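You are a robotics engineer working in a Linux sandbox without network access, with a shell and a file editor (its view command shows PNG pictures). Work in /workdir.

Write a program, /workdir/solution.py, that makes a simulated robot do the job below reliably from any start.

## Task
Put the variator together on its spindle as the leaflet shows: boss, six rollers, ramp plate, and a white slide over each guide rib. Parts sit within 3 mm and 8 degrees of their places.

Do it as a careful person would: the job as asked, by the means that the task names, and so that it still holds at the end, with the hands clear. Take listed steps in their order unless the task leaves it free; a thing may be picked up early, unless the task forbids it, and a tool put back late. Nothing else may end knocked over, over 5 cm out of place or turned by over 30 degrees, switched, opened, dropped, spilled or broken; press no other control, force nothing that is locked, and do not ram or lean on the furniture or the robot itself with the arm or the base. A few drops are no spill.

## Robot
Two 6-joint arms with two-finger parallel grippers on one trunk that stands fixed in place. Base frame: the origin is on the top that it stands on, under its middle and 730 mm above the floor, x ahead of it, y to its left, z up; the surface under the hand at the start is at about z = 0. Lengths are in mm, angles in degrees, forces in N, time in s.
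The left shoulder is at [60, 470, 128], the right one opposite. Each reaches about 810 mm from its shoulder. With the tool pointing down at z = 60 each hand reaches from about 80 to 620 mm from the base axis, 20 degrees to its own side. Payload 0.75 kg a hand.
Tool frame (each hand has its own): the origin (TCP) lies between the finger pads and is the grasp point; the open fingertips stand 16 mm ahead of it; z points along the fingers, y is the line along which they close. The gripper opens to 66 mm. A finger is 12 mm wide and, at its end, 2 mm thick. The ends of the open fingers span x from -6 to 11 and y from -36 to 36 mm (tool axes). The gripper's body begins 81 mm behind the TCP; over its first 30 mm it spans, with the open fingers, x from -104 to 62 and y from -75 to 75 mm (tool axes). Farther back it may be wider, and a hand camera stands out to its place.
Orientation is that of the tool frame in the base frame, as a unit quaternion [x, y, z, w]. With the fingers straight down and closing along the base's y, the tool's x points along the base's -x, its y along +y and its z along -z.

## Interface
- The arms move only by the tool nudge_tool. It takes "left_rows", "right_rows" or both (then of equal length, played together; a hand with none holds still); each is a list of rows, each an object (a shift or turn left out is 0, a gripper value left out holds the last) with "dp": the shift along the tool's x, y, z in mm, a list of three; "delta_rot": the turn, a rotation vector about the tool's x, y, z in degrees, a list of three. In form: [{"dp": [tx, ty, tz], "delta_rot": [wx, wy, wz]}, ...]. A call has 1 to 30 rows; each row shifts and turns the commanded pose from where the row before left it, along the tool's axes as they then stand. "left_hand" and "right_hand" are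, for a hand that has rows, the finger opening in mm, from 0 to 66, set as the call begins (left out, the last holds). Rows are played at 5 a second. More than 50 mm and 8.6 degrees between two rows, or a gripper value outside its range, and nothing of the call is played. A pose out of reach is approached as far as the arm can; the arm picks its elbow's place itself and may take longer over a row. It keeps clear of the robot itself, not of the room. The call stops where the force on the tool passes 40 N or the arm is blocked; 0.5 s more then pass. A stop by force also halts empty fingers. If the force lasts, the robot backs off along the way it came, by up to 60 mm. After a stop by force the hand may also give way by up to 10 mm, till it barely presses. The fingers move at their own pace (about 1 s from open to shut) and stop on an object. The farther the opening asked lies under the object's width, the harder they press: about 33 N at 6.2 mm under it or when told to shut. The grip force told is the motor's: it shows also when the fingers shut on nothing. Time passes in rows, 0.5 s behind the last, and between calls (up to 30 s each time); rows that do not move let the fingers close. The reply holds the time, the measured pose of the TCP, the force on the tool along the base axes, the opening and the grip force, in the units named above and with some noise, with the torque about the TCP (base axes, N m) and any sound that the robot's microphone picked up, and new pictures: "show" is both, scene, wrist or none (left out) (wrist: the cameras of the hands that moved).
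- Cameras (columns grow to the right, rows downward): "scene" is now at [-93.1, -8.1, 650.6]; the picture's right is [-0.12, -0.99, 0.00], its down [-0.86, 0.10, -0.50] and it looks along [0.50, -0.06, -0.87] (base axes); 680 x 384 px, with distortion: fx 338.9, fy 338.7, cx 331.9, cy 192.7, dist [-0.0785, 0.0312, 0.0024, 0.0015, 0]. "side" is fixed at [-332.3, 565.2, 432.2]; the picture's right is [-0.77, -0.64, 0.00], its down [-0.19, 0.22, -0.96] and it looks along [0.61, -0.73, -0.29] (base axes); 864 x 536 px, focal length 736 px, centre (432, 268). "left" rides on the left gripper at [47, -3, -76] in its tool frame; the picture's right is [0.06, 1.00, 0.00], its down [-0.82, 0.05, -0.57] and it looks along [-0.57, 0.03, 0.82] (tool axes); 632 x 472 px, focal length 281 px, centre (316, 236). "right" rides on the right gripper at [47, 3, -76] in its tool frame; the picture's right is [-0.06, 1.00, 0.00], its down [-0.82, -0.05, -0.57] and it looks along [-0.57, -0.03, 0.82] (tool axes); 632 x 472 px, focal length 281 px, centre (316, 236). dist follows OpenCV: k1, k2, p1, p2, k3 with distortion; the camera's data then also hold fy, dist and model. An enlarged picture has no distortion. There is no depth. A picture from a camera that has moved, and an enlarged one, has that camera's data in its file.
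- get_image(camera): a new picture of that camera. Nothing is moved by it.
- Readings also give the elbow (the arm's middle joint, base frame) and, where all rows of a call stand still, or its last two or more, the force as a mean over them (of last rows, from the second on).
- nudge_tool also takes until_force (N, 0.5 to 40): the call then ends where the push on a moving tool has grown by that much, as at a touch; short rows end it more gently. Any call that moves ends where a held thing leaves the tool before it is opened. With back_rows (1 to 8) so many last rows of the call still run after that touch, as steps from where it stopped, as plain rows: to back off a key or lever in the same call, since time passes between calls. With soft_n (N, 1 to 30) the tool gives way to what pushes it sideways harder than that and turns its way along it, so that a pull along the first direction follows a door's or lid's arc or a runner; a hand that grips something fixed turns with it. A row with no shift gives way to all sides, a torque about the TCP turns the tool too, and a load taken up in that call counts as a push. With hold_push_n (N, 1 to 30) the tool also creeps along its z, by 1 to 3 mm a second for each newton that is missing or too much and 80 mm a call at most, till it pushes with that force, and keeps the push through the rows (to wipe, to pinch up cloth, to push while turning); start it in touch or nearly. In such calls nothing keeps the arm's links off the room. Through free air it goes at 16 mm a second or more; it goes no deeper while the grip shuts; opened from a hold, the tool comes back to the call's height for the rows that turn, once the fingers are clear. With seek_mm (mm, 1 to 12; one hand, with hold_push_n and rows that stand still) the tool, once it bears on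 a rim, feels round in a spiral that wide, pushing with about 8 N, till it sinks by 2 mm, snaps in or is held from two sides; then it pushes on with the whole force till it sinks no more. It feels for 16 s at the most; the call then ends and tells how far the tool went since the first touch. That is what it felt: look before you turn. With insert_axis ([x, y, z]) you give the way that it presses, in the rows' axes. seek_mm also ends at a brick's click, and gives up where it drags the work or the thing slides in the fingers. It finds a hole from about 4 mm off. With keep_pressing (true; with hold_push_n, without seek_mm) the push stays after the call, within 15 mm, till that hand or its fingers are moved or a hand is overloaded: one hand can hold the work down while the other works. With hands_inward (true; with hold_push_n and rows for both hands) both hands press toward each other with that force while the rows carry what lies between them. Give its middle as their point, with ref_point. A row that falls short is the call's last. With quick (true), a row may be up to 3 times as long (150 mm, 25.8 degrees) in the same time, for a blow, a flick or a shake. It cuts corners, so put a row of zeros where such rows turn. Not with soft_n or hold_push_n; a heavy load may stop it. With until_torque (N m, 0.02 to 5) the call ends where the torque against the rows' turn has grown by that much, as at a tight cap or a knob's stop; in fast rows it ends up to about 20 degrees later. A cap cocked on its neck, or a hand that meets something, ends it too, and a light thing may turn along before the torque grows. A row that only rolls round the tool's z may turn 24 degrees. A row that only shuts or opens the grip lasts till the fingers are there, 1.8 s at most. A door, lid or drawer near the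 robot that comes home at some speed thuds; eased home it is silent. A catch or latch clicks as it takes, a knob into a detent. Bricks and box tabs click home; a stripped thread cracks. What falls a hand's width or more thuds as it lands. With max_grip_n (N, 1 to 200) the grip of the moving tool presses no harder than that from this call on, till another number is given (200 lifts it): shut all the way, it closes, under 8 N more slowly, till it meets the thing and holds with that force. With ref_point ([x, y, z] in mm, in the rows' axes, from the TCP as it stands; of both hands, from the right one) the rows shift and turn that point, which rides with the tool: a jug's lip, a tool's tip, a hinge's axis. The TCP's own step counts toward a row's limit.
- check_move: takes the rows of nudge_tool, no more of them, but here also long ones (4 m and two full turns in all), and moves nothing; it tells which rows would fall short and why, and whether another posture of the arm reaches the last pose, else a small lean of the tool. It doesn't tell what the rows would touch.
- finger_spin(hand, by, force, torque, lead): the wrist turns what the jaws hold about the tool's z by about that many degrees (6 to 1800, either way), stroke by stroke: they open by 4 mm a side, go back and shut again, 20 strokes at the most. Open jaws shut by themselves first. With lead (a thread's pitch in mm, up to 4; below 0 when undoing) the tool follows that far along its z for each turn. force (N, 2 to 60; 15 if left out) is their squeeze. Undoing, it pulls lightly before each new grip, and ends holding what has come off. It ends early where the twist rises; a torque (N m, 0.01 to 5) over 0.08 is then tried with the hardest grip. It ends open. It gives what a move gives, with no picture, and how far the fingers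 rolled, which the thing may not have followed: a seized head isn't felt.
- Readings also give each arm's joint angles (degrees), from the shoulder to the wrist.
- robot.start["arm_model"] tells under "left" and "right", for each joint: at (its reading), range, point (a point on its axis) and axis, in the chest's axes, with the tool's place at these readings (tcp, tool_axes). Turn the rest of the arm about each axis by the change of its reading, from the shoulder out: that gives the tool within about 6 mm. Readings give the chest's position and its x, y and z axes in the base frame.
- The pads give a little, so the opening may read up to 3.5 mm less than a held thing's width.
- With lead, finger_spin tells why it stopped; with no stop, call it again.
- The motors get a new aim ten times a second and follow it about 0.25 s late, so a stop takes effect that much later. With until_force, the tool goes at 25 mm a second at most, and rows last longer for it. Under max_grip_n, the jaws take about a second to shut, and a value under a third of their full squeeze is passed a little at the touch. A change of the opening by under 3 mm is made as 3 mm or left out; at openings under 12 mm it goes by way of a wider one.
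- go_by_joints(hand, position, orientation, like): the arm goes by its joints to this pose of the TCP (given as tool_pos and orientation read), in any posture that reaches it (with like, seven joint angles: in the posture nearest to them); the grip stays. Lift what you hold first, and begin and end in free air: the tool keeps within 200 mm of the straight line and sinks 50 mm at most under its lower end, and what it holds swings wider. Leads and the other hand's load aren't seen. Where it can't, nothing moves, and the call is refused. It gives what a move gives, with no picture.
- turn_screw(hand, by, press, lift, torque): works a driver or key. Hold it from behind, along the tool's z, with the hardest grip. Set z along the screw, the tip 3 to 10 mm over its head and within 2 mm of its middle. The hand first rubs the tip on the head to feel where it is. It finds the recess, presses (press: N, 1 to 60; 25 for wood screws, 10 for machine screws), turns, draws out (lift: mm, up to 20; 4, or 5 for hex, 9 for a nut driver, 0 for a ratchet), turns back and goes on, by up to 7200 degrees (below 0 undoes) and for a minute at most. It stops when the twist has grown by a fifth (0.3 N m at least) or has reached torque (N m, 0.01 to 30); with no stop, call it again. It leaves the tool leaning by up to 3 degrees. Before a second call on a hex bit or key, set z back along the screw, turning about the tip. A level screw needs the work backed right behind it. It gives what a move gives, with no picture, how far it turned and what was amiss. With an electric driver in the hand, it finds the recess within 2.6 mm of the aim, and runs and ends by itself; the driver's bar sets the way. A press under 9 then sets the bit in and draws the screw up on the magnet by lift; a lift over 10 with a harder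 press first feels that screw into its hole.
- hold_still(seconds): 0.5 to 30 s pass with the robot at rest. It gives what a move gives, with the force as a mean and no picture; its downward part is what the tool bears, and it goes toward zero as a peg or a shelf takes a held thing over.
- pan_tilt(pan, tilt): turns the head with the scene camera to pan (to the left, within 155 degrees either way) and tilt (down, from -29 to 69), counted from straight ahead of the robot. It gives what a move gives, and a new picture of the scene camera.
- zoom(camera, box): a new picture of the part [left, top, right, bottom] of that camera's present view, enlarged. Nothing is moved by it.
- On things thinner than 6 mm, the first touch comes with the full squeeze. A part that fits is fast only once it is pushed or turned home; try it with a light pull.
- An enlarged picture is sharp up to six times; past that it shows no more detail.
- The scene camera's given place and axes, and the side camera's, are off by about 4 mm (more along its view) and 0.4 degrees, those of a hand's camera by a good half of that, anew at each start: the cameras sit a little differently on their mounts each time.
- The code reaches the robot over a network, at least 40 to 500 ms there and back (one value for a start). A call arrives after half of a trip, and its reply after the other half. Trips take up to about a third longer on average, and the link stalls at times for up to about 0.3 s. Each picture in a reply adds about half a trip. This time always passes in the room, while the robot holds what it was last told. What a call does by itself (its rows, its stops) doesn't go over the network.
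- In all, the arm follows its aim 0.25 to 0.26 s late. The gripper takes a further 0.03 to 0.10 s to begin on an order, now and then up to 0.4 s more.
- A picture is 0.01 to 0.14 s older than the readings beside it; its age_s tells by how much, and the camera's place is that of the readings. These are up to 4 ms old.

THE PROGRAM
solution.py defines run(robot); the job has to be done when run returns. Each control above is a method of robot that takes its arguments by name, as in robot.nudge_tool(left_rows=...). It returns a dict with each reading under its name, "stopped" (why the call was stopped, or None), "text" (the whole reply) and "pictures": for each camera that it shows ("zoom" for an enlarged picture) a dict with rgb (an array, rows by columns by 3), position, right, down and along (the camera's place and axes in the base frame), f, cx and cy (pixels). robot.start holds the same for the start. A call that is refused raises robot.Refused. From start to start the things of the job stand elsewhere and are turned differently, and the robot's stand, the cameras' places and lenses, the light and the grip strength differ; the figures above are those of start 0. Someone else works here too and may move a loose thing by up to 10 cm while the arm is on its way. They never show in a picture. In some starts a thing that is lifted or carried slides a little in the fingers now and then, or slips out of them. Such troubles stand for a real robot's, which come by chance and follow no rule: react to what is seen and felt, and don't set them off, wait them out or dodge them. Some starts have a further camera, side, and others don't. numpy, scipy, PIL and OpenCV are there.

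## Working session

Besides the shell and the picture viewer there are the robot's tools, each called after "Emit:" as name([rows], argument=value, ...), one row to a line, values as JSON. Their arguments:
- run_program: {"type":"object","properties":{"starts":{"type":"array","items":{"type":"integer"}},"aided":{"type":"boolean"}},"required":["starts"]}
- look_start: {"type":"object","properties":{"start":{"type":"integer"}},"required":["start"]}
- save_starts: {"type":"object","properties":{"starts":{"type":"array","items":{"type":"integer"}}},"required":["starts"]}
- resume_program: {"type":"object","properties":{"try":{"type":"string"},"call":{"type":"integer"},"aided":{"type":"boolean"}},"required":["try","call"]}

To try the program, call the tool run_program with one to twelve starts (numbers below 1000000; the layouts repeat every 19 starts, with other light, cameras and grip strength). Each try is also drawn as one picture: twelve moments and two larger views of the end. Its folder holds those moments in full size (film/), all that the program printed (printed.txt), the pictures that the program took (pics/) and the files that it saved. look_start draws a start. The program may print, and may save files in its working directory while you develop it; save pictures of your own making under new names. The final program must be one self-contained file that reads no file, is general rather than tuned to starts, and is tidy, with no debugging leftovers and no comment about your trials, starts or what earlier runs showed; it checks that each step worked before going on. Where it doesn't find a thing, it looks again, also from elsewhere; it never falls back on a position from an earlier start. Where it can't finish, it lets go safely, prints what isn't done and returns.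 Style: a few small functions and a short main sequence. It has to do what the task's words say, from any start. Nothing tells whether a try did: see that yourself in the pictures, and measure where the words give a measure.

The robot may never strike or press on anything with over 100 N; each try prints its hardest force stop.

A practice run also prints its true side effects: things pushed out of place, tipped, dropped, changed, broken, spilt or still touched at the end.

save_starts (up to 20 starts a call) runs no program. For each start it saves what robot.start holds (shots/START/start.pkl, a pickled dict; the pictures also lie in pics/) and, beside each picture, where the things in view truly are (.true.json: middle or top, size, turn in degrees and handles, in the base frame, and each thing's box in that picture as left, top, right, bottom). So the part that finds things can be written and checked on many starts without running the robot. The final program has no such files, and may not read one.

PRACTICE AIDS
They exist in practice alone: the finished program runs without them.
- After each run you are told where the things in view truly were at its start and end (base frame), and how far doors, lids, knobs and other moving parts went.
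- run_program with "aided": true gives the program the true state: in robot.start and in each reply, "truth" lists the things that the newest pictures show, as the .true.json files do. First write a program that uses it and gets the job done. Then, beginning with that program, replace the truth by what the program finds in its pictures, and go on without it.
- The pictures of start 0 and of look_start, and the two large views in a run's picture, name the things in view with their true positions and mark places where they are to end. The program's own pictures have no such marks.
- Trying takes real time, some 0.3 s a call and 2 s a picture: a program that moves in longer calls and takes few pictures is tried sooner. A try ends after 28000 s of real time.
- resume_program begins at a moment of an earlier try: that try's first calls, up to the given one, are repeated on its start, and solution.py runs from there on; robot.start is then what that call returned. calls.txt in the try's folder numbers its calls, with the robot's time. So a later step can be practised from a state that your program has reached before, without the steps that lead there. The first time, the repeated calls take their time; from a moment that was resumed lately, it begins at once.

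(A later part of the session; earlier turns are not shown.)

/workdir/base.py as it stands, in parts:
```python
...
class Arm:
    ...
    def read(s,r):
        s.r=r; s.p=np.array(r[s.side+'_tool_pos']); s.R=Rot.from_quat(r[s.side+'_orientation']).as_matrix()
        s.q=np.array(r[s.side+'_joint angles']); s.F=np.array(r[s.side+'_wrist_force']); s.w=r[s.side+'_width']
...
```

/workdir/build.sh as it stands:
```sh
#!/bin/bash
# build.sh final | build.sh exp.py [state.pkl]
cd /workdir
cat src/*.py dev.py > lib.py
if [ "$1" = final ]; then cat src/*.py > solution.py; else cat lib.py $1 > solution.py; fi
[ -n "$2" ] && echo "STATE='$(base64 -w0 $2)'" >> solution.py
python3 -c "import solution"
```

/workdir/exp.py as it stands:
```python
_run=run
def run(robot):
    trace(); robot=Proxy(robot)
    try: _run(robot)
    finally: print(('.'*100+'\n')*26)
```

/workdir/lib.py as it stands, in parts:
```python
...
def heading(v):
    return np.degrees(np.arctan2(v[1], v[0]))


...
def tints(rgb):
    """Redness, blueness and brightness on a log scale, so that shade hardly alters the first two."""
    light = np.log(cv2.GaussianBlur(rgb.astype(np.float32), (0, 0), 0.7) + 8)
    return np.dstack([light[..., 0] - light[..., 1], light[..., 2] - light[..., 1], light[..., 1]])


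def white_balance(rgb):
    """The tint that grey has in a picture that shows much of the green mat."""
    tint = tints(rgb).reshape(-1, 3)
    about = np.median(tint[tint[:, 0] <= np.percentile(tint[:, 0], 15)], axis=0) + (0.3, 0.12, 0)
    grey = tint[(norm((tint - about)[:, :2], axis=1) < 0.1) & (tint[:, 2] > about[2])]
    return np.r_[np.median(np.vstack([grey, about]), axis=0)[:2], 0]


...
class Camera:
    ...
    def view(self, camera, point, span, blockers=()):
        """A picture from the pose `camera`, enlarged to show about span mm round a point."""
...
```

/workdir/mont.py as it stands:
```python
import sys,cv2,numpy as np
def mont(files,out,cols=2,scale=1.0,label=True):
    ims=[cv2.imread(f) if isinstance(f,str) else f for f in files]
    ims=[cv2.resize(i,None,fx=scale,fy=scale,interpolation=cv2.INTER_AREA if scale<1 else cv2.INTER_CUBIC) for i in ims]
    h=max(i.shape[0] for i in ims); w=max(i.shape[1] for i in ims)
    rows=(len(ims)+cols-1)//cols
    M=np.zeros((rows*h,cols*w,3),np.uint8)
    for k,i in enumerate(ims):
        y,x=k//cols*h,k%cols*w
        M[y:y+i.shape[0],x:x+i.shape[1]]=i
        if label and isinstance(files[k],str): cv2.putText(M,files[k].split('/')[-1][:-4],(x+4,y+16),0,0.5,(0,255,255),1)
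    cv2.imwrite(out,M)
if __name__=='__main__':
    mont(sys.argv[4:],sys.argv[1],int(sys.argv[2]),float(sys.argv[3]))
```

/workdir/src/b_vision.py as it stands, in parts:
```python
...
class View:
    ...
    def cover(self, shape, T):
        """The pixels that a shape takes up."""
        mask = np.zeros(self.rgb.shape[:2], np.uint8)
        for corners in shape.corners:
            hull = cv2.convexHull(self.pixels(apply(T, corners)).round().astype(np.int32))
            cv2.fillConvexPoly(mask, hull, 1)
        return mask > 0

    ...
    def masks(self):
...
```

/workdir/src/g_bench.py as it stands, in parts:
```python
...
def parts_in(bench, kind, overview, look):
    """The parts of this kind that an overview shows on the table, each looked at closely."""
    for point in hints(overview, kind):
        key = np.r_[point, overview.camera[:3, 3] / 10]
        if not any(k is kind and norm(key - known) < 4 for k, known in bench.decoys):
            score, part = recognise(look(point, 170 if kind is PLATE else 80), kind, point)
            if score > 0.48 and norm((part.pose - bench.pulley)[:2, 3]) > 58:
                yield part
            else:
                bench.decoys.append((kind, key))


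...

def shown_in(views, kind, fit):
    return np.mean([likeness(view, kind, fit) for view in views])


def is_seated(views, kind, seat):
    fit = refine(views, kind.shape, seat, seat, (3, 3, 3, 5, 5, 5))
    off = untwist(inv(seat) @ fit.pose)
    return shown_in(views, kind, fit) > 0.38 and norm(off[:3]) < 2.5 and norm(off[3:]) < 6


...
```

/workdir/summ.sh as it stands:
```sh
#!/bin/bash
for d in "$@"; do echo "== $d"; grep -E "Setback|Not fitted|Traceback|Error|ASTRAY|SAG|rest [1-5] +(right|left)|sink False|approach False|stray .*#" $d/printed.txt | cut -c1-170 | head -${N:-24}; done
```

Emit:
run_program(starts=[1,5,7,8])

```text
start 1: the program ran to its end; ended at 652 s after 827 calls; force stops 0; side effects: none; picture: runs/031_start1/film.png
truly, at the start (base frame, mm): variator boss middle [444.0, 33.0, 19.0], turned 123.0 degrees; ramp plate middle [429.0, -413.0, 7.0], turned -131.0 degrees; roller weight middle [321.0, -430.0, 9.0], turned 3.0 degrees; roller weight middle [205.0, -337.0, 17.0], turned 92.0 degrees; roller weight middle [259.0, -221.0, 17.0], turned 106.0 degrees; roller weight middle [398.0, -297.0, 7.0], turned -143.0 degrees; roller weight middle [437.0, -181.0, 9.0], turned -141.0 degrees; roller weight middle [272.0, -59.0, 9.0], turned -64.0 degrees; plate slide middle [181.0, -70.0, 8.0], turned -23.0 degrees; plate slide middle [231.0, -150.0, 8.0], turned 34.0 degrees; plate slide middle [438.0, -59.0, 8.0], turned -151.0 degrees; rocker carrier middle [395.0, 482.0, 21.0], turned -90.0 degrees; float bowl middle [282.0, 380.0, 22.0], turned -90.0 degrees; scrap tray middle [412.0, 320.0, 12.0], turned -90.0 degrees; lapped cylinder head middle [340.0, 666.0, 76.0], turned -90.0 degrees; roller holder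 middle [245.0, -285.0, 5.0], turned -91.0 degrees
truly, at the end (base frame, mm): variator boss middle [337.0, -120.0, 39.0], turned -60.0 degrees; ramp plate middle [429.0, -413.0, 7.0], turned -131.0 degrees; roller weight middle [321.0, -430.0, 9.0], turned 3.0 degrees; roller weight middle [205.0, -337.0, 17.0], turned 92.0 degrees; roller weight middle [259.0, -221.0, 17.0], turned 106.0 degrees; roller weight middle [398.0, -297.0, 7.0], turned -143.0 degrees; roller weight middle [437.0, -181.0, 9.0], turned -141.0 degrees; roller weight middle [272.0, -59.0, 9.0], turned -64.0 degrees; plate slide middle [181.0, -70.0, 8.0], turned -23.0 degrees; plate slide middle [231.0, -150.0, 8.0], turned 34.0 degrees; plate slide middle [438.0, -59.0, 8.0], turned -151.0 degrees; float bowl middle [282.0, 380.0, 22.0], turned -90.0 degrees; jet baffle middle [267.0, 310.0, 5.0], turned -90.0 degrees; bowl nut middle [327.0, 315.0, 7.0], turned -90.0 degrees; roller holder middle [245.0, -285.0, 5.0], turned -91.0 degrees; rocker carrier middle [395.0, 482.0, 21.0], turned -90.0 degrees
..........................................................................
....................................................................................................
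....................................................................................................
....................................................................................................
....................................................................................................
....................................................................................................
....................................................................................................
....................................................................................................
....................................................................................................
....................................................................................................
....................................................................................................
....................................................................................................
....................................................................................................
....................................................................................................
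....................................................................................................
....................................................................................................
....................................................................................................
....................................................................................................
....................................................................................................
....................................................................................................
....................................................................................................
....................................................................................................
....................................................................................................
....................................................................................................
....................................................................................................

start 5: the program ran to its end; ended at 1017 s after 725 calls; force stops 0; side effects: none; picture: runs/031_start5/film.png
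truly, at the start (base frame, mm): variator boss middle [243.0, 24.0, 19.0], turned 25.0 degrees; ramp plate middle [373.0, -273.0, 7.0], turned -10.0 degrees; roller weight middle [170.0, -125.0, 9.0], turned 168.0 degrees; roller weight middle [175.0, -338.0, 9.0], turned -138.0 degrees; roller weight middle [259.0, -290.0, 17.0], turned 96.0 degrees; roller weight middle [320.0, -337.0, 9.0], turned 150.0 degrees; roller weight middle [200.0, -81.0, 9.0], turned 41.0 degrees; roller weight middle [376.0, -90.0, 9.0], turned -37.0 degrees; plate slide middle [165.0, -186.0, 8.0], turned -137.0 degrees; plate slide middle [293.0, 89.0, 8.0], turned 99.0 degrees; plate slide middle [359.0, -155.0, 8.0], turned 18.0 degrees; float bowl middle [232.0, 430.0, 22.0], turned -90.0 degrees; rocker carrier middle [345.0, 532.0, 21.0], turned -90.0 degrees; roller holder middle [242.0, -245.0, 5.0], turned -90.0 degrees; bowl nut middle [277.0, 365.0, 7.0], turned -90.0 degrees; scrap tray middle [362.0, 370.0, 12.0], turned -90.0 degrees
truly, at the end (base frame, mm): variator boss middle [287.0, -70.0, 39.0], turned -113.0 degrees; ramp plate middle [373.0, -273.0, 7.0], turned -10.0 degrees; roller weight middle [170.0, -125.0, 9.0], turned 168.0 degrees; roller weight middle [175.0, -338.0, 9.0], turned -138.0 degrees; roller weight middle [259.0, -290.0, 17.0], turned 96.0 degrees; roller weight middle [320.0, -337.0, 9.0], turned 150.0 degrees; roller weight middle [200.0, -81.0, 9.0], turned 41.0 degrees; roller weight middle [376.0, -90.0, 9.0], turned -37.0 degrees; plate slide middle [165.0, -186.0, 8.0], turned -137.0 degrees; plate slide middle [293.0, 89.0, 8.0], turned 99.0 degrees; plate slide middle [359.0, -155.0, 8.0], turned 18.0 degrees; float bowl middle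 [232.0, 430.0, 22.0], turned -90.0 degrees; bowl nut middle [277.0, 365.0, 7.0], turned -90.0 degrees; jet baffle middle [217.0, 360.0, 5.0], turned -90.0 degrees; scrap tray middle [362.0, 370.0, 12.0], turned -90.0 degrees; rocker carrier middle [345.0, 532.0, 21.0], turned -90.0 degrees
..........................................................................
....................................................................................................
....................................................................................................
....................................................................................................
....................................................................................................
....................................................................................................
....................................................................................................
....................................................................................................
....................................................................................................
....................................................................................................
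....................................................................................................
....................................................................................................
....................................................................................................
....................................................................................................
....................................................................................................
....................................................................................................
....................................................................................................
....................................................................................................
....................................................................................................
....................................................................................................
....................................................................................................
....................................................................................................
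....................................................................................................
....................................................................................................
....................................................................................................

start 7: the program ran to its end; ended at 844 s after 766 calls; force stops 0; side effects: none; picture: runs/031_start7/film.png
truly, at the start (base frame, mm): variator boss middle [236.0, 80.0, 19.0], turned -171.0 degrees; ramp plate middle [381.0, -54.0, 7.0], turned 92.0 degrees; roller weight middle [340.0, -378.0, 9.0], turned -13.0 degrees; roller weight middle [380.0, -173.0, 7.0], turned 144.0 degrees; roller weight middle [131.0, -79.0, 9.0], turned 131.0 degrees; roller weight middle [428.0, -184.0, 9.0], turned 23.0 degrees; roller weight middle [363.0, -191.0, 7.0], turned -94.0 degrees; roller weight middle [29.0, -230.0, 9.0], turned 166.0 degrees; plate slide middle [83.0, -174.0, 8.0], turned 131.0 degrees; plate slide middle [165.0, -214.0, 8.0], turned 47.0 degrees; plate slide middle [170.0, -79.0, 8.0], turned -22.0 degrees; float bowl middle [232.0, 430.0, 22.0], turned -90.0 degrees; rocker carrier middle [345.0, 532.0, 21.0], turned -90.0 degrees; bowl nut middle [277.0, 365.0, 7.0], turned -90.0 degrees; scrap tray middle [362.0, 370.0, 12.0], turned -90.0 degrees; jet baffle middle [217.0, 360.0, 5.0], turned -90.0 degrees
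truly, at the end (base frame, mm): variator boss middle [287.0, -70.0, 39.0], turned -179.0 degrees; ramp plate middle [381.0, -54.0, 7.0], turned 92.0 degrees; roller weight middle [340.0, -378.0, 9.0], turned -13.0 degrees; roller weight middle [380.0, -173.0, 7.0], turned 144.0 degrees; roller weight middle [131.0, -79.0, 9.0], turned 131.0 degrees; roller weight middle [428.0, -184.0, 9.0], turned 23.0 degrees; roller weight middle [363.0, -191.0, 7.0], turned -94.0 degrees; roller weight middle [29.0, -230.0, 9.0], turned 166.0 degrees; plate slide middle [83.0, -174.0, 8.0], turned 131.0 degrees; plate slide middle [165.0, -214.0, 8.0], turned 47.0 degrees; plate slide middle [170.0, -79.0, 8.0], turned -22.0 degrees; float bowl middle [232.0, 430.0, 22.0], turned -90.0 degrees; bowl nut middle [277.0, 365.0, 7.0], turned -90.0 degrees; jet baffle middle [217.0, 360.0, 5.0], turned -90.0 degrees; scrap tray middle [362.0, 370.0, 12.0], turned -90.0 degrees; rocker carrier middle [345.0, 532.0, 21.0], turned -90.0 degrees
..........................................................................
....................................................................................................
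....................................................................................................
....................................................................................................
....................................................................................................
....................................................................................................
....................................................................................................
....................................................................................................
....................................................................................................
....................................................................................................
....................................................................................................
....................................................................................................
....................................................................................................
....................................................................................................
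....................................................................................................
....................................................................................................
....................................................................................................
....................................................................................................
....................................................................................................
....................................................................................................
....................................................................................................
....................................................................................................
....................................................................................................
....................................................................................................
....................................................................................................

start 8: the program ran to its end; ended at 908 s after 731 calls; force stops 0; side effects: none; picture: runs/031_start8/film.png
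truly, at the start (base frame, mm): variator boss middle [209.0, -87.0, 19.0], turned -76.0 degrees; ramp plate middle [424.0, -298.0, 7.0], turned 136.0 degrees; roller weight middle [417.0, -90.0, 9.0], turned -117.0 degrees; roller weight middle [402.0, 46.0, 9.0], turned 102.0 degrees; roller weight middle [227.0, -28.0, 9.0], turned 132.0 degrees; roller weight middle [460.0, -114.0, 9.0], turned -178.0 degrees; roller weight middle [459.0, -64.0, 9.0], turned 150.0 degrees; roller weight middle [163.0, -164.0, 9.0], turned 48.0 degrees; plate slide middle [402.0, -163.0, 8.0], turned -16.0 degrees; plate slide middle [327.0, 106.0, 8.0], turned -123.0 degrees; plate slide middle [343.0, 53.0, 8.0], turned 145.0 degrees; roller holder middle [292.0, -245.0, 5.0], turned -90.0 degrees; new float middle [272.0, 135.0, 11.0], turned -90.0 degrees; cracked float middle [427.0, 230.0, 11.0], turned -90.0 degrees; leaflet middle [620.0, -215.0, 133.0], turned -87.0 degrees; leaflet middle [621.0, 260.0, 133.0], turned -90.0 degrees
truly, at the end (base frame, mm): variator boss middle [337.0, -70.0, 39.0], turned 133.0 degrees; ramp plate middle [424.0, -298.0, 7.0], turned 136.0 degrees; roller weight middle [417.0, -90.0, 9.0], turned -117.0 degrees; roller weight middle [402.0, 46.0, 9.0], turned 102.0 degrees; roller weight middle [227.0, -28.0, 9.0], turned 132.0 degrees; roller weight middle [460.0, -114.0, 9.0], turned -178.0 degrees; roller weight middle [459.0, -64.0, 9.0], turned 150.0 degrees; roller weight middle [163.0, -164.0, 9.0], turned 48.0 degrees; plate slide middle [402.0, -163.0, 8.0], turned -16.0 degrees; plate slide middle [327.0, 106.0, 8.0], turned -123.0 degrees; plate slide middle [343.0, 53.0, 8.0], turned 145.0 degrees; float bowl middle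 [282.0, 430.0, 22.0], turned -90.0 degrees; bowl nut middle [327.0, 365.0, 7.0], turned -90.0 degrees; jet baffle middle [267.0, 360.0, 5.0], turned -90.0 degrees; scrap tray middle [412.0, 370.0, 12.0], turned -90.0 degrees; roller holder middle [292.0, -245.0, 5.0], turned -90.0 degrees
..........................................................................
....................................................................................................
....................................................................................................
....................................................................................................
....................................................................................................
....................................................................................................
....................................................................................................
....................................................................................................
....................................................................................................
....................................................................................................
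....................................................................................................
....................................................................................................
....................................................................................................
....................................................................................................
....................................................................................................
....................................................................................................
....................................................................................................
....................................................................................................
....................................................................................................
....................................................................................................
....................................................................................................
....................................................................................................
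....................................................................................................
....................................................................................................
....................................................................................................
```

```bash
cd /workdir; sed -i 's/)\*26)/)*0+" "*2600)/' exp.py; cat exp.py; awk 'NR>16 && NR<48' runs/031_start8/printed.txt | cut -c1-170; ./summ.sh runs/031_start7 | head -8
```

```text
_run=run
def run(robot):
    trace(); robot=Proxy(robot)
    try: _run(robot)
    finally: print(('.'*100+'\n')*0+" "*2600)
  99.5   pulley_error # 10 0.72 gap [ 0.58 -0.34  0.01 -0.01 -0.01 -0.01]
  99.5   seated boss False 0.57 0.11 [ 0.3 -0.8 -0.4 -0.5 -0.9 -0. ]
 102.4   recognise boss 0.30 [ 384. -172.   12.] rest 1
 102.4   recognise boss 0.18 [330.  66.  12.] rest 1
 102.4   recognise boss 0.18 [322.  99.  12.] rest 1
 102.4   recognise boss 0.09 [372. 356.  19.] rest 0
 102.4   recognise boss 0.22 [244. 362.  12.] rest 1
 110.3   recognise boss 0.12 [ 23. -13.  19.] rest 0
 110.3   recognise boss 0.10 [ 383. -153.   19.] rest 0
 110.3   recognise boss 0.04 [ -51. -120.   19.] rest 0
 117.0   recognise boss 0.13 [320.  60.  12.] rest 1
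 117.0   recognise boss 0.13 [297. 126.  12.] rest 1
 121.1   recognise boss 0.27 [ 386. -181.   12.] rest 1
 121.1   recognise boss 0.33 [ 333. -119.   12.] rest 1
 121.1   recognise boss 0.19 [333.  57.  12.] rest 1
 121.1   recognise boss 0.19 [323.  90.  12.] rest 1
 121.1   recognise boss 0.09 [381. 327.  12.] rest 1
 121.1   recognise boss 0.23 [246. 354.  12.] rest 1
 121.1   recognise boss 0.50 [326. 542.  27.] rest 0
 121.1 PLAN boss [326. 542.  27.] rest 0  left yaw 165 lean 0 w 24 cost 1.9 -> seat None [140.  35.  19.] lean 0 cost 0.9
 133.1   sight_pulley # 11 0.65 gap [12.18 -1.65 -2.42  4.17  4.88  3.93]
 139.4   sight_pulley # 12 0.74 gap [0.27 3.   0.2  1.08 1.85 1.36]
 144.8   sight_pulley # 13 0.64 gap [-0.19 -1.47  0.28  1.27  1.7   1.07]
 149.2   sight_pulley # 14 0.65 gap [ 0.68  0.13  0.34 -0.02  0.19  0.03]
 154.2   sight_pulley # 15 0.65 gap [-0.21 -0.01  0.1   0.1  -0.13 -0.19]
 154.2 CAL left 5 [-10.43   0.54   0.46   0.16   0.36   0.34   1.01  -0.6    0.49  -1.56  -0.65   0.92   0.2   -1.56  -1.61  -0.    -0.08  -0.06] pulley [323.35 -68.6   4
 157.2   recognise boss 0.10 [379. 348.  12.] rest 1
 171.3   recognise boss 0.36 [ 326. -124.   19.] rest 0
 171.3   recognise boss 0.47 [326. 542.  27.] rest 0
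 171.3   recognise boss 0.38 [329. 879.  20.] rest 1
 171.3   recognise boss 0.23 [361. 567.  27.] rest 0
== runs/031_start7
Setback: no boss is seen that can be taken
Setback: no boss is seen that can be taken
Setback: no boss is seen that can be taken
Setback: no boss is seen that can be taken
Setback: no boss is seen that can be taken
Setback: no boss is seen that can be taken
Setback: no boss is seen that can be taken
```

```bash
cd /workdir; for s in 1 5 7 8; do echo == $s; grep -E "recognise boss 0.(4[3-9]|[5-9])|PLAN|sight_part|!! [sp]" runs/031_start$s/printed.txt | cut -c8-110 | awk '{k=$1 $2 $4 $5 $6} !s[k]++' | head -14; done; echo; cat runs/029*/printed.txt runs/030*/printed.txt | grep recognise | python3 -c "
import sys,re,collections
D=collections.defaultdict(list)
for l in sys.stdin:
    m=re.search(r'recognise (\D+) (\S+) \[',l); D[m[1]].append(float(m[2]))
for k,v in D.items(): print(k,sorted(v))
"; cat runs/029*/printed.txt runs/030*/printed.txt | python3 -c "
import sys,re,collections
D=collections.defaultdict(list)
for l in sys.stdin:
    if 'PLAN' in l: k=l.split()[2]
    m=re.search(r'sight_part # \d+ (\S+)',l)
    if m: D[k].append(float(m[1]))
for k,v in D.items(): print(k,min(v),max(v))
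"
```

```text
== 1
  recognise boss 0.58 [446.  35.  19.] rest 0
PLAN boss [446.  35.  19.] rest 0  left yaw -45 lean 10 w 24 cost 2.2 -> seat None [155.  35.  19.] lea
  recognise boss 0.58 [446.  34.  19.] rest 0
PLAN boss [446.  34.  19.] rest 0  left yaw -45 lean 10 w 24 cost 2.2 -> seat None [155.  35.  19.] lea
  sight_part # 11 0.58 gap [ -0.43   0.77   2.52  -0.39  -0.47 -10.  ]
  recognise boss 0.54 [154.  34.  19.] rest 0
  sight_part # 12 0.64 gap [ 1.95 -0.83 -4.01  0.03  0.34  0.82]
  recognise boss 0.48 [336. 501.  27.] rest 0
PLAN boss [336. 501.  27.] rest 0  left yaw 150 lean 0 w 24 cost 2.1 -> seat None [155.  35.  19.] lean
  sight_part # 17 0.49 gap [ 2.01 -1.77  4.73 -0.1  -0.01 -0.  ]
  recognise boss 0.45 [337. 502.  27.] rest 0
  recognise boss 0.47 [337. 503.  27.] rest 0
  recognise boss 0.45 [337. 501.  27.] rest 0
  recognise boss 0.44 [335. 831.  27.] rest 0
== 5
  recognise boss 0.51 [243. -46.  12.] rest 1
  recognise boss 0.56 [236.  22.  19.] rest 0
PLAN boss [236.  22.  19.] rest 0  right yaw -150 lean 0 w 24 cost 1.1 -> seat 0 [280. -72.  39.] lean 
  sight_part # 6 0.65 gap [ 1.71  0.59  3.86  0.09 -0.11  7.94]
  recognise boss 0.43 [282. 543.  27.] rest 0
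  recognise boss 0.44 [282. 544.  27.] rest 0
== 7
  recognise boss 0.51 [244. -42.  12.] rest 1
  recognise boss 0.55 [230.  82.  19.] rest 0
PLAN boss [230.  82.  19.] rest 0  left yaw -75 lean 0 w 24 cost 1.1 -> seat None [215.  35.  19.] lean
  sight_part # 11 0.59 gap [ 0.37  0.78  2.37 -0.04 -0.06  0.  ]
  recognise boss 0.57 [215.  35.  19.] rest 0
PLAN boss [215.  35.  19.] rest 0  right yaw -150 lean 0 w 24 cost 1.2 -> seat 0 [281. -68.  39.] lean 
  sight_part # 12 0.67 gap [ 1.13  0.36  3.1  -0.1   0.05 -0.  ]
  recognise boss 0.44 [281. 547.  27.] rest 0
  recognise boss 0.44 [280. 549.  27.] rest 0
  recognise boss 0.47 [278. -23.  12.] rest 1
  recognise boss 0.44 [281. 548.  27.] rest 0
  recognise boss 0.45 [279. 877.  27.] rest 0
== 8
  recognise boss 0.57 [195. -85.  19.] rest 0
PLAN boss [195. -85.  19.] rest 0  right yaw 75 lean 0 w 24 cost 1.2 -> seat 0 [323. -69.  39.] lean 0 
  sight_part # 6 0.60 gap [ 1.46  1.23 -3.34 -0.27 -0.65  0.46]
  recognise boss 0.50 [326. 542.  27.] rest 0
PLAN boss [326. 542.  27.] rest 0  left yaw 165 lean 0 w 24 cost 1.9 -> seat None [140.  35.  19.] lean
  recognise boss 0.53 [286. -42.  12.] rest 1
  recognise boss 0.51 [326. 541.  27.] rest 0
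PLAN boss [326. 541.  27.] rest 0  left yaw 165 lean 0 w 24 cost 2.0 -> seat None [140.  35.  19.] lean
  sight_part # 18 0.51 gap [-0.38  8.98  6.46  0.45 -0.5  -5.66]
  sight_part # 19 0.52 gap [ 1.67 -1.84  4.31 -0.42 -0.38 -7.83]
  recognise boss 0.46 [325. 543.  27.] rest 0
  sight_part # 22 0.49 gap [-2.18 10.91 -2.4   0.67 -0.57  0.75]
  sight_part # 23 0.52 gap [-0.14 -3.02  3.64 -0.16 -0.02  8.2 ]
  sight_part # 24 0.50 gap [-1.9  10.78  4.05  0.08  0.05 -8.  ]

boss [0.15, 0.19, 0.19, 0.19, 0.2, 0.22, 0.25, 0.27, 0.27, 0.28, 0.29, 0.39, 0.5, 0.51, 0.54, 0.54, 0.54, 0.54, 0.55, 0.55, 0.55, 0.55, 0.55, 0.56, 0.56, 0.56, 0.56, 0.57, 0.58, 0.58, 0.6, 0.62, 0.62]
roller [0.53, 0.54, 0.55, 0.56, 0.57, 0.58, 0.59, 0.59, 0.59, 0.59, 0.59, 0.6, 0.6, 0.6, 0.61, 0.61, 0.61, 0.61, 0.61, 0.61, 0.62, 0.62, 0.62, 0.63, 0.63, 0.63, 0.63, 0.64, 0.64, 0.64, 0.64, 0.64, 0.65, 0.65, 0.65, 0.65, 0.66, 0.66, 0.66, 0.66, 0.66, 0.66, 0.66, 0.66, 0.67, 0.67, 0.67, 0.67, 0.67, 0.67, 0.67, 0.67, 0.67, 0.68, 0.68, 0.68, 0.68, 0.68, 0.68, 0.69, 0.69, 0.69, 0.7, 0.7, 0.7, 0.7, 0.7, 0.72]
ramp plate [0.82, 0.86, 0.86, 0.87]
slide [0.63, 0.65, 0.66, 0.66, 0.68, 0.68, 0.69, 0.7, 0.7, 0.71, 0.71, 0.71, 0.71, 0.72, 0.73, 0.74, 0.75, 0.75, 0.75]
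boss 0.56 0.73
roller 0.47 0.72
ramp 0.71 0.76
slide 0.58 0.79
```

```bash
cd /workdir; cat > ed.py <<'E'
def sub(p,*pairs):
    s=open(p).read()
    for a,b in zip(pairs[::2],pairs[1::2]):
        assert a in s,(p,a)
        s=s.replace(a,b)
    open(p,'w').write(s)
def between(p,a,b,new):
    s=open(p).read(); i=s.index(a); j=s.index(b,i) if b else len(s)
    open(p,'w').write(s[:i]+new+s[j:])
E
python3 - <<'E'
from ed import *
between('src/g_bench.py','def shown_in','def is_seated','''def shown_in(views, kind, fit):
    """A fit's score, marked down unless the views show the part's colour there."""
    tinted = np.concatenate([view.masks[kind.colour][view.cover(kind.shape, fit.pose)] for view in views])
    return fit.score * min(1, 0.4 + 1.2 * tinted.sum() / (len(tinted) + 1))


''')
sub('src/g_bench.py',"""            if score > 0.48 and norm((part.pose - bench.pulley)[:2, 3]) > 58:
""","""            distance = norm((part.pose - bench.pulley)[:2, 3])
            if distance > 58 and score > (0.48 if distance < 400 else 0.6):
""")
E
./build.sh exp.py
```

```text
(no output)
```

Emit:
run_program(starts=[1])

```text
start 1: the program ran to its end; ended at 1046 s after 663 calls; force stops 1, the hardest at 45 N; side effects: none; picture: runs/032_start1/film.png
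truly, at the start (base frame, mm): variator boss middle [444.0, 33.0, 19.0], turned 123.0 degrees; ramp plate middle [429.0, -413.0, 7.0], turned -131.0 degrees; roller weight middle [321.0, -430.0, 9.0], turned 3.0 degrees; roller weight middle [205.0, -337.0, 17.0], turned 92.0 degrees; roller weight middle [259.0, -221.0, 17.0], turned 106.0 degrees; roller weight middle [398.0, -297.0, 7.0], turned -143.0 degrees; roller weight middle [437.0, -181.0, 9.0], turned -141.0 degrees; roller weight middle [272.0, -59.0, 9.0], turned -64.0 degrees; plate slide middle [181.0, -70.0, 8.0], turned -23.0 degrees; plate slide middle [231.0, -150.0, 8.0], turned 34.0 degrees; plate slide middle [438.0, -59.0, 8.0], turned -151.0 degrees; rocker carrier middle [395.0, 482.0, 21.0], turned -90.0 degrees; float bowl middle [282.0, 380.0, 22.0], turned -90.0 degrees; scrap tray middle [412.0, 320.0, 12.0], turned -90.0 degrees; lapped cylinder head middle [340.0, 666.0, 76.0], turned -90.0 degrees; roller holder middle [245.0, -285.0, 5.0], turned -91.0 degrees
truly, at the end (base frame, mm): variator boss middle [337.0, -120.0, 39.0], turned -46.0 degrees; ramp plate middle [337.0, -119.0, 65.0], turned -90.0 degrees; roller weight middle [350.0, -98.0, 43.0], turned 60.0 degrees; roller weight middle [362.0, -120.0, 43.0], turned 0.0 degrees; roller weight middle [311.0, -120.0, 43.0], turned 180.0 degrees; roller weight middle [325.0, -142.0, 43.0], turned 61.0 degrees; roller weight middle [349.0, -142.0, 43.0], turned -60.0 degrees; plate slide middle [302.0, -99.0, 62.0], turned 150.0 degrees; plate slide middle [373.0, -99.0, 62.0], turned 30.0 degrees; plate slide middle [337.0, -160.0, 62.0], turned -90.0 degrees; float bowl middle [282.0, 380.0, 22.0], turned -90.0 degrees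; jet baffle middle [267.0, 310.0, 5.0], turned -90.0 degrees; bowl nut middle [327.0, 315.0, 7.0], turned -90.0 degrees; roller holder middle [245.0, -285.0, 5.0], turned -91.0 degrees; rocker carrier middle [395.0, 482.0, 21.0], turned -90.0 degrees; scrap tray middle [412.0, 320.0, 12.0], turned -90.0 degrees
```

```bash
cd /workdir; ./summ.sh runs/032*; grep seated runs/032*/printed.txt | cut -c1-120
```

```text
== runs/032_start1
 267.1 PLAN roller [ 401. -296.    7.] rest 1  right yaw -120 lean -35 w 18 cost 6.0 -> seat None [155.  35.   9.] lean 55 cost 6.5
Setback: the fingers have not closed on the roller
 287.1 PLAN roller [ 408. -291.    7.] rest 1  right yaw -105 lean -35 w 18 cost 6.1 -> seat None [155.  35.   9.] lean 55 cost 6.5
Setback: the fingers have not closed on the roller
 307.0 PLAN roller [ 411. -283.    7.] rest 1  right yaw -90 lean -35 w 18 cost 6.3 -> seat None [155.  35.   9.] lean 55 cost 6.5
Setback: the fingers have not closed on the roller
 326.2 PLAN roller [ 411. -280.    7.] rest 1  right yaw -60 lean -35 w 18 cost 6.3 -> seat None [155.  35.   9.] lean 55 cost 6.5
Setback: the fingers have not closed on the roller
 345.8 PLAN roller [ 410. -276.    7.] rest 1  right yaw -75 lean -35 w 18 cost 6.3 -> seat None [155.  35.   9.] lean 55 cost 6.5
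Setback: the fingers have not closed on the roller
 397.1 PLAN roller [ 409. -273.    7.] rest 1  right yaw 75 lean 45 w 18 cost 9.8 -> seat None [155.  35.   9.] lean -45 cost 9.5
 663.9   stray slide [ 341. -160.   68.] 0.48 0.48 [ 340.7 -160.4   65.1] [-0.02 -0.56  0.83] # [64, 65]
 663.9   stray slide [ 339. -173.   42.] 0.78 0.77 [ 346.7 -173.3   29. ] [-0.    0.98 -0.18] # [66, 67]
 663.9   stray slide [ 340. -119.   78.] 0.57 0.35 [ 347.  -116.7   64.1] [-0.75 -0.66 -0.02] # [68, 69]
 663.9   stray slide [ 353. -172.   42.] 0.66 0.46 [ 358.  -164.7   42.1] [-0.31  0.94 -0.12] # [70, 71]
 679.8 PLAN slide [ 341. -160.   65.] rest 0 ASTRAY right yaw 92 lean 0 w 15 cost 2.9 -> seat None [170.  20.   8.] lean 0 cost 1.0
 721.1   stray slide [ 340. -119.   78.] 0.60 0.42 [ 342.2 -123.3   62. ] [-0.28  0.96 -0.02] # [74, 75]
 721.1   stray slide [295. -92.  62.] 0.68 0.68 [303.9 -97.9  60.9] [ 0.06 -0.05  1.  ] # [76, 77]
 721.1   stray slide [ 341. -167.   70.] 0.35 0.20 [ 337.6 -163.3   59. ] [-1.    0.07  0.04] # [78, 79]
 721.1   stray slide [339. -62.  42.] 0.66 0.42 [345.3 -70.2  38.5] [0.13 0.98 0.13] # [80, 81]
 736.9 PLAN slide [304. -98.  61.] rest 0 ASTRAY right yaw -30 lean 0 w 16 cost 4.7 -> seat None [ 140. -100.    8.] lean 0 cost 1.7
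 773.9   stray slide [ 340. -119.   78.] 0.53 0.34 [ 345.1 -114.6   64.9] [-0.64 -0.77 -0.  ] # [84, 85]
 773.9   stray slide [296. -94.  60.] 0.57 0.48 [299.4 -98.6  48.5] [-0.5  -0.87  0.  ] # [86, 87]
 773.9   stray slide [ 341. -167.   70.] 0.36 0.20 [ 337.4 -163.2   59.3] [-1.    0.09  0.03] # [88, 89]
 135.6   seated boss True 0.62 0.62 [-0.6 -0.2  0.4  0.4  1.9 -0. ]
 484.9   seated roller True 0.62 0.62 [-0.5  0.1  0.2  0.7  0.   0. ]
 484.9   seated roller True 0.48 0.48 [-0.2  0.1 -0.2 -1.8 -2.1  0. ]
 484.9   seated roller True 0.54 0.54 [ 0.5  0.5  0.1 -0.9 -0.4 -0. ]
 484.9   seated roller True 0.55 0.55 [-0.7  0.1 -0.2  0.4  0.  -0. ]
 484.9   seated roller True 0.51 0.51 [-0.4 -0.1 -0.4 -0.1  1.1 -0. ]
 484.9   seated roller True 0.49 0.49 [-0.5  0.4 -0.3 -0.5  0.5  0. ]
 484.9   seated boss True 0.62 0.62 [-0.6 -0.1  0.4  0.5  1.9 -0. ]
 530.9   seated ramp plate True 0.66 0.66 [-0.1 -0.1  0.6  0.3  0.8 -0.1]
 663.9   seated slide True 0.64 0.64 [-0.5  0.2  0.4 -0.7  0.   0.1]
 663.9   seated slide True 0.68 0.68 [-0.2 -0.1 -0.1 -0.1  1.1 -0.4]
 663.9   seated slide False 0.35 0.35 [-0.1  0.   1.9  0.4  2.4  0.6]
 663.9   seated ramp plate True 0.56 0.56 [ 0.3  0.5  0.8 -0.3  0.1  0.6]
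 721.1   seated slide True 0.64 0.64 [-0.5  0.3  0.3 -0.1 -0.4  0.3]
 721.1   seated slide True 0.68 0.68 [-0.2 -0.2 -0.1 -1.1  0.9 -0.5]
 721.1   seated slide False 0.25 0.13 [ 1.5 -0.   0.   3.2 -3.   1.6]
 721.1   seated ramp plate True 0.65 0.65 [0.3 0.5 0.7 0.  0.4 0.5]
 773.9   seated slide True 0.65 0.65 [-0.5  0.2  0.2 -0.7  0.   0.1]
 773.9   seated slide False 0.25 0.17 [ 0.6  0.2 -2.4  0.7 -1.2 -4. ]
 773.9   seated slide False 0.24 0.13 [ 1.6 -0.2  0.1  1.7 -2.9  0.7]
 773.9   seated ramp plate True 0.66 0.66 [ 0.3  0.4  0.9 -0.6 -0.2  0.4]
 830.7   seated slide True 0.63 0.63 [-0.3 -0.4  0.4 -0.3 -0.1 -0.6]
 830.7   seated slide False 0.27 0.19 [ 0.4  0.   3.2 -2.6 -0.3 -3.4]
 830.7   seated slide False 0.18 0.09 [ 0.  -0.2  2.4 -2.  -2.9 -0.8]
 830.7   seated ramp plate True 0.65 0.65 [ 0.5 -0.3  0.9  0.7  0.3 -0.7]
 888.8   seated slide True 0.66 0.66 [-0.6 -0.3  0.4 -0.2 -0.1 -0.5]
 888.8   seated slide False 0.29 0.21 [ 1.6 -0.2 -2.3 -1.  -0.3  1.1]
 888.8   seated slide False 0.19 0.08 [-0.4 -0.6  0.4 -2.2 -1.8 -1.7]
 888.8   seated ramp plate True 0.70 0.70 [ 0.2 -0.6 -0.3 -0.3  0.1 -0.3]
 945.2   seated slide True 0.66 0.66 [-0.7 -0.3  0.2 -0.1 -0.1 -0.6]
 945.2   seated slide False 0.29 0.20 [ 0.5  1.  -2.4 -1.9 -1.4 -6.9]
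 945.2   seated slide False 0.20 0.10 [-0.1  1.1  0.7  0.9  3.  -6.3]
 945.2   seated ramp plate True 0.65 0.65 [ 0.1 -0.1  0.6  0.3  0.7 -1.1]
1043.5   seated slide True 0.65 0.65 [-0.4  0.2  0.5 -0.1 -0.1 -0.1]
1043.5   seated slide True 0.69 0.69 [ 0.  -0.3 -0.2 -0.7 -2.2 -0.6]
1043.5   seated slide True 0.67 0.67 [-0.9 -0.2  0.1 -0.8 -2.2 -0.3]
1043.5   seated ramp plate True 0.62 0.62 [ 0.3  0.4  1.  -0.3  0.   0. ]
```

```bash
cd /workdir; awk '$1>=267 && $1<290' runs/032_start1/printed.txt | cut -c1-150; awk '$1>=397 && $1<432' runs/032_start1/printed.txt | cut -c1-150; awk '$1>=615 && $1<660' runs/032_start1/printed.txt | cut -c1-150; grep -E "Setback|!!" runs/032_start1/printed.txt | tail -8 | cut -c1-170; ls runs/032_start1 | grep -E "state|close" | tr '\n' ' '; python3 mont.py v/m.png 2 1 runs/032_start1/06[45]*.jpg
```

```text
 267.1   recognise roller 0.65 [ 401. -296.    7.] rest 1
 267.1 PLAN roller [ 401. -296.    7.] rest 1  right yaw -120 lean -35 w 18 cost 6.0 -> seat None [155.  35.   9.] lean 55 cost 6.5
 272.4   sight_part # 29 0.71 gap [-1.51 -2.94  6.37  0.11  0.02 -8.  ]
 274.1   sight_part # 30 0.74 gap [ 0.15  0.02 -0.5   0.01  0.03  8.  ]
 279.5    approach True [-0.49  0.38  0.19]
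 282.6   !! advance the fingers have not closed on the roller
 287.1   recognise roller 0.68 [ 408. -291.    7.] rest 1
 287.1 PLAN roller [ 408. -291.    7.] rest 1  right yaw -105 lean -35 w 18 cost 6.1 -> seat None [155.  35.   9.] lean 55 cost 6.5
 397.1   recognise roller 0.68 [ 409. -273.    7.] rest 1
 397.1 PLAN roller [ 409. -273.    7.] rest 1  right yaw 75 lean 45 w 18 cost 9.8 -> seat None [155.  35.   9.] lean -45 cost 9.5
 403.8   sight_part # 42 0.54 gap [-0.16  0.98 -1.91 -0.17 -0.18  0.01]
 413.8    approach True [-0.16 -0.28 -0.49]
 627.7    approach True [-0.4  -0.39  1.39]
 639.2   sight_held # 60 0.74 gap [-0.16 -0.32  0.88 -0.42  0.06 -0.36] [  3.37  -0.07  15.73  -0.57 179.58   0.1 ]
 639.2   pulley_error # 61 0.71 gap [-0.23 -0.48  0.04 -0.    0.01  0.  ]
 644.8    approach True [ 0.   -0.54 -0.18]
 648.8    sink True [-0.01  0.48  2.67] [-3.3 -3.5 18. ]
 659.1   pulley_error # 62 0.72 gap [-0.03 -0.14  0.01  0.    0.   -0.  ]
 361.4   !! advance the fingers have not closed on the roller
Setback: the fingers have not closed on the roller
 820.9   !! advance the fingers do not get down to the slide
Setback: the fingers do not get down to the slide
 878.3   !! approach the right arm was stopped (stopped in row 7 (right hand): the force on the tool passed its limit at 45 N (the readings are from after the stop); the 
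Setback: the right arm was stopped (stopped in row 7 (right hand): the force on the tool passed its limit at 45 N (the readings are from after the stop); the commanded po
 935.4   !! advance the fingers do not get down to the slide
Setback: the fingers do not get down to the slide
close_104.pkl close_353.pkl close_386.pkl close_472.pkl close_499.pkl close_524.pkl close_551.pkl close_578.pkl close_605.pkl close_662.pkl state_127.pkl state_150.pkl state_173.pkl state_196.pkl state_296.pkl state_322.pkl state_347.pkl state_380.pkl state_412.pkl state_42.pkl state_435.pkl state_466.pkl state_493.pkl state_518.pkl state_631.pkl state_656.pkl state_66.pkl state_98.pkl 
```

View /workdir/v/m.png

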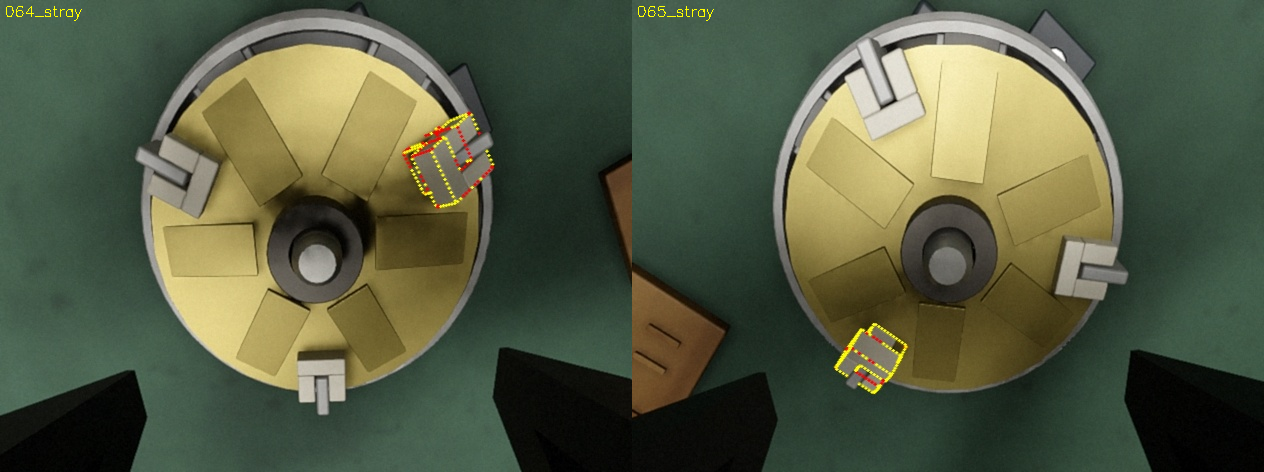

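```bash
cd /workdir; python3 - <<'E'
from lib import *
import glob
for f in ['runs/030_start5/017_sight_part.jpg','runs/030_start1/020_sight_part.jpg']:
    rgb=cv2.imread(f)[:,:,::-1]; t=tints(rgb)
    s=int(f.split('start')[1].split('/')[0]); st=pickle.load(open(f'shots/{s}/start.pkl','rb')); b=white_balance(st['pictures']['right']['rgb']); print(b, white_balance(st['pictures']['scene']['rgb']))
    for u,v in ((240,150),(400,150),(380,240),(310,300),(60,60),(330,400)):
        r,bl,br=t[v-4:v+4,u-4:u+4].mean((0,1))-b; print((u,v),rgb[v,u],round(r,2),round(bl,2),'hue',round(heading([r,-bl])),'str',round(np.hypot(r,bl),2))
for s in range(19):
    st=pickle.load(open(f'shots/{s}/start.pkl','rb')); print(s,*[white_balance(st['pictures'][c]['rgb'])[:2] for c in ('right','left','scene')])
E
for f in runs/029*2/printed.txt runs/030*[460]/printed.txt runs/032*/printed.txt; do awk '/PLAN/{k=$3; s=($0 ~ /seat None/)} /sink/{if(k=="slide"&&!s)print}' $f; done
```

```text
[ 0.02 -0.08  0.  ] [ 0.02 -0.06  0.  ]
(240, 150) [126  96  70] 0.23 -0.21 hue 42 str 0.32
(400, 150) [136 110  77] 0.2 -0.25 hue 52 str 0.32
(380, 240) [124  98  71] 0.2 -0.2 hue 44 str 0.29
(310, 300) [68 50 36] 0.23 -0.24 hue 45 str 0.33
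(60, 60) [62 86 70] -0.31 -0.1 hue 162 str 0.32
(330, 400) [77 56 35] 0.26 -0.3 hue 49 str 0.4
[ 0.01 -0.09  0.  ] [ 0.02 -0.1   0.  ]
(240, 150) [99 77 54] 0.23 -0.22 hue 44 str 0.32
(400, 150) [108  88  64] 0.19 -0.2 hue 46 str 0.27
(380, 240) [67 51 35] 0.23 -0.21 hue 42 str 0.31
(310, 300) [14 16 13] -0.29 -0.11 hue 159 str 0.31
(60, 60) [58 82 66] -0.32 -0.1 hue 162 str 0.33
(330, 400) [6 8 5] -0.17 -0.12 hue 144 str 0.21
0 [ 0.05 -0.11] [ 0.02 -0.08] [-0.02 -0.07]
1 [ 0.01 -0.09] [ 0.04 -0.07] [ 0.02 -0.1 ]
2 [ 0.08 -0.15] [ 0.05 -0.11] [ 0.14 -0.18]
3 [ 0.01 -0.08] [ 0.02 -0.06] [-0.   -0.07]
4 [-0.   -0.09] [ 0.03 -0.08] [ 0.04 -0.09]
5 [ 0.02 -0.08] [ 0.   -0.05] [ 0.02 -0.06]
6 [-0.   -0.16] [ 0.   -0.04] [ 0.02 -0.06]
7 [ 0.01 -0.11] [ 0.01 -0.03] [-0.01 -0.03]
8 [-0.   -0.03] [ 0.01 -0.  ] [-0.05  0.01]
9 [ 0.06 -0.1 ] [ 0.03 -0.07] [ 0.02 -0.07]
10 [ 0.03 -0.07] [ 0.04 -0.07] [ 0.03 -0.05]
11 [ 0.03 -0.13] [ 0.03 -0.11] [ 0.04 -0.15]
12 [ 0.   -0.08] [ 0.01 -0.07] [ 0.03 -0.07]
13 [ 0.03 -0.18] [ 0.12 -0.18] [ 0.03 -0.13]
14 [-0.02 -0.06] [-0.01 -0.05] [ 0.02 -0.06]
15 [ 0.06 -0.09] [ 0.07 -0.1 ] [ 0.07 -0.1 ]
16 [ 0.07 -0.13] [ 0.01 -0.09] [ 0.03 -0.11]
17 [ 0.02 -0.1 ] [-0.01 -0.07] [ 0.   -0.14]
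18 [ 0.07 -0.11] [ 0.02 -0.09] [ 0.04 -0.11]
 539.7    sink True [-0.16  0.11 -0.27] [0.8 0.6 3.2]
 599.5    sink True [ 0.07 -0.2  -2.33] [-0.7  0.7  6.6]
 690.3    sink True [0.19 0.52 2.9 ] [-2.3 -2.7 13.7]
 510.6    sink True [-0.06  0.32  3.45] [-2.6 -2.8 14.1]
 585.5    sink True [0.36 0.62 3.35] [-2.5 -4.4 13.6]
 670.9    sink True [ 0.52  0.5  -2.55] [0.6 1.  9.7]
 521.0    sink True [ 0.4  -0.17  3.29] [-2.3 -4.4 15.3]
 556.4    sink True [0.21 0.1  0.4 ] [0.2 0.7 2.2]
 627.3    sink True [-0.26 -0.12 -2.16] [0.2 1.4 4.2]
 519.7    sink True [-0.15 -0.23  0.09] [1.3 0.9 2.4]
 555.6    sink True [-0.04  0.29 -0.01] [0.2 0.  2.9]
 626.6    sink True [ 0.17 -0.09 -0.4 ] [0.6 1.4 2.9]
 564.1    sink True [-1.06 -0.98 -0.85] [-1.8 -0.6  3.1]
 598.0    sink True [ 0.13 -0.08  0.16] [-0.6 -0.3  3.8]
 648.8    sink True [-0.01  0.48  2.67] [-3.3 -3.5 18. ]
 993.9    sink True [ 0.59 -0.3  -0.11] [ 0.6 -0.5  3.6]
1030.8    sink True [-0.04  0.57 -2.36] [-0.2 -0.6  9. ]
```

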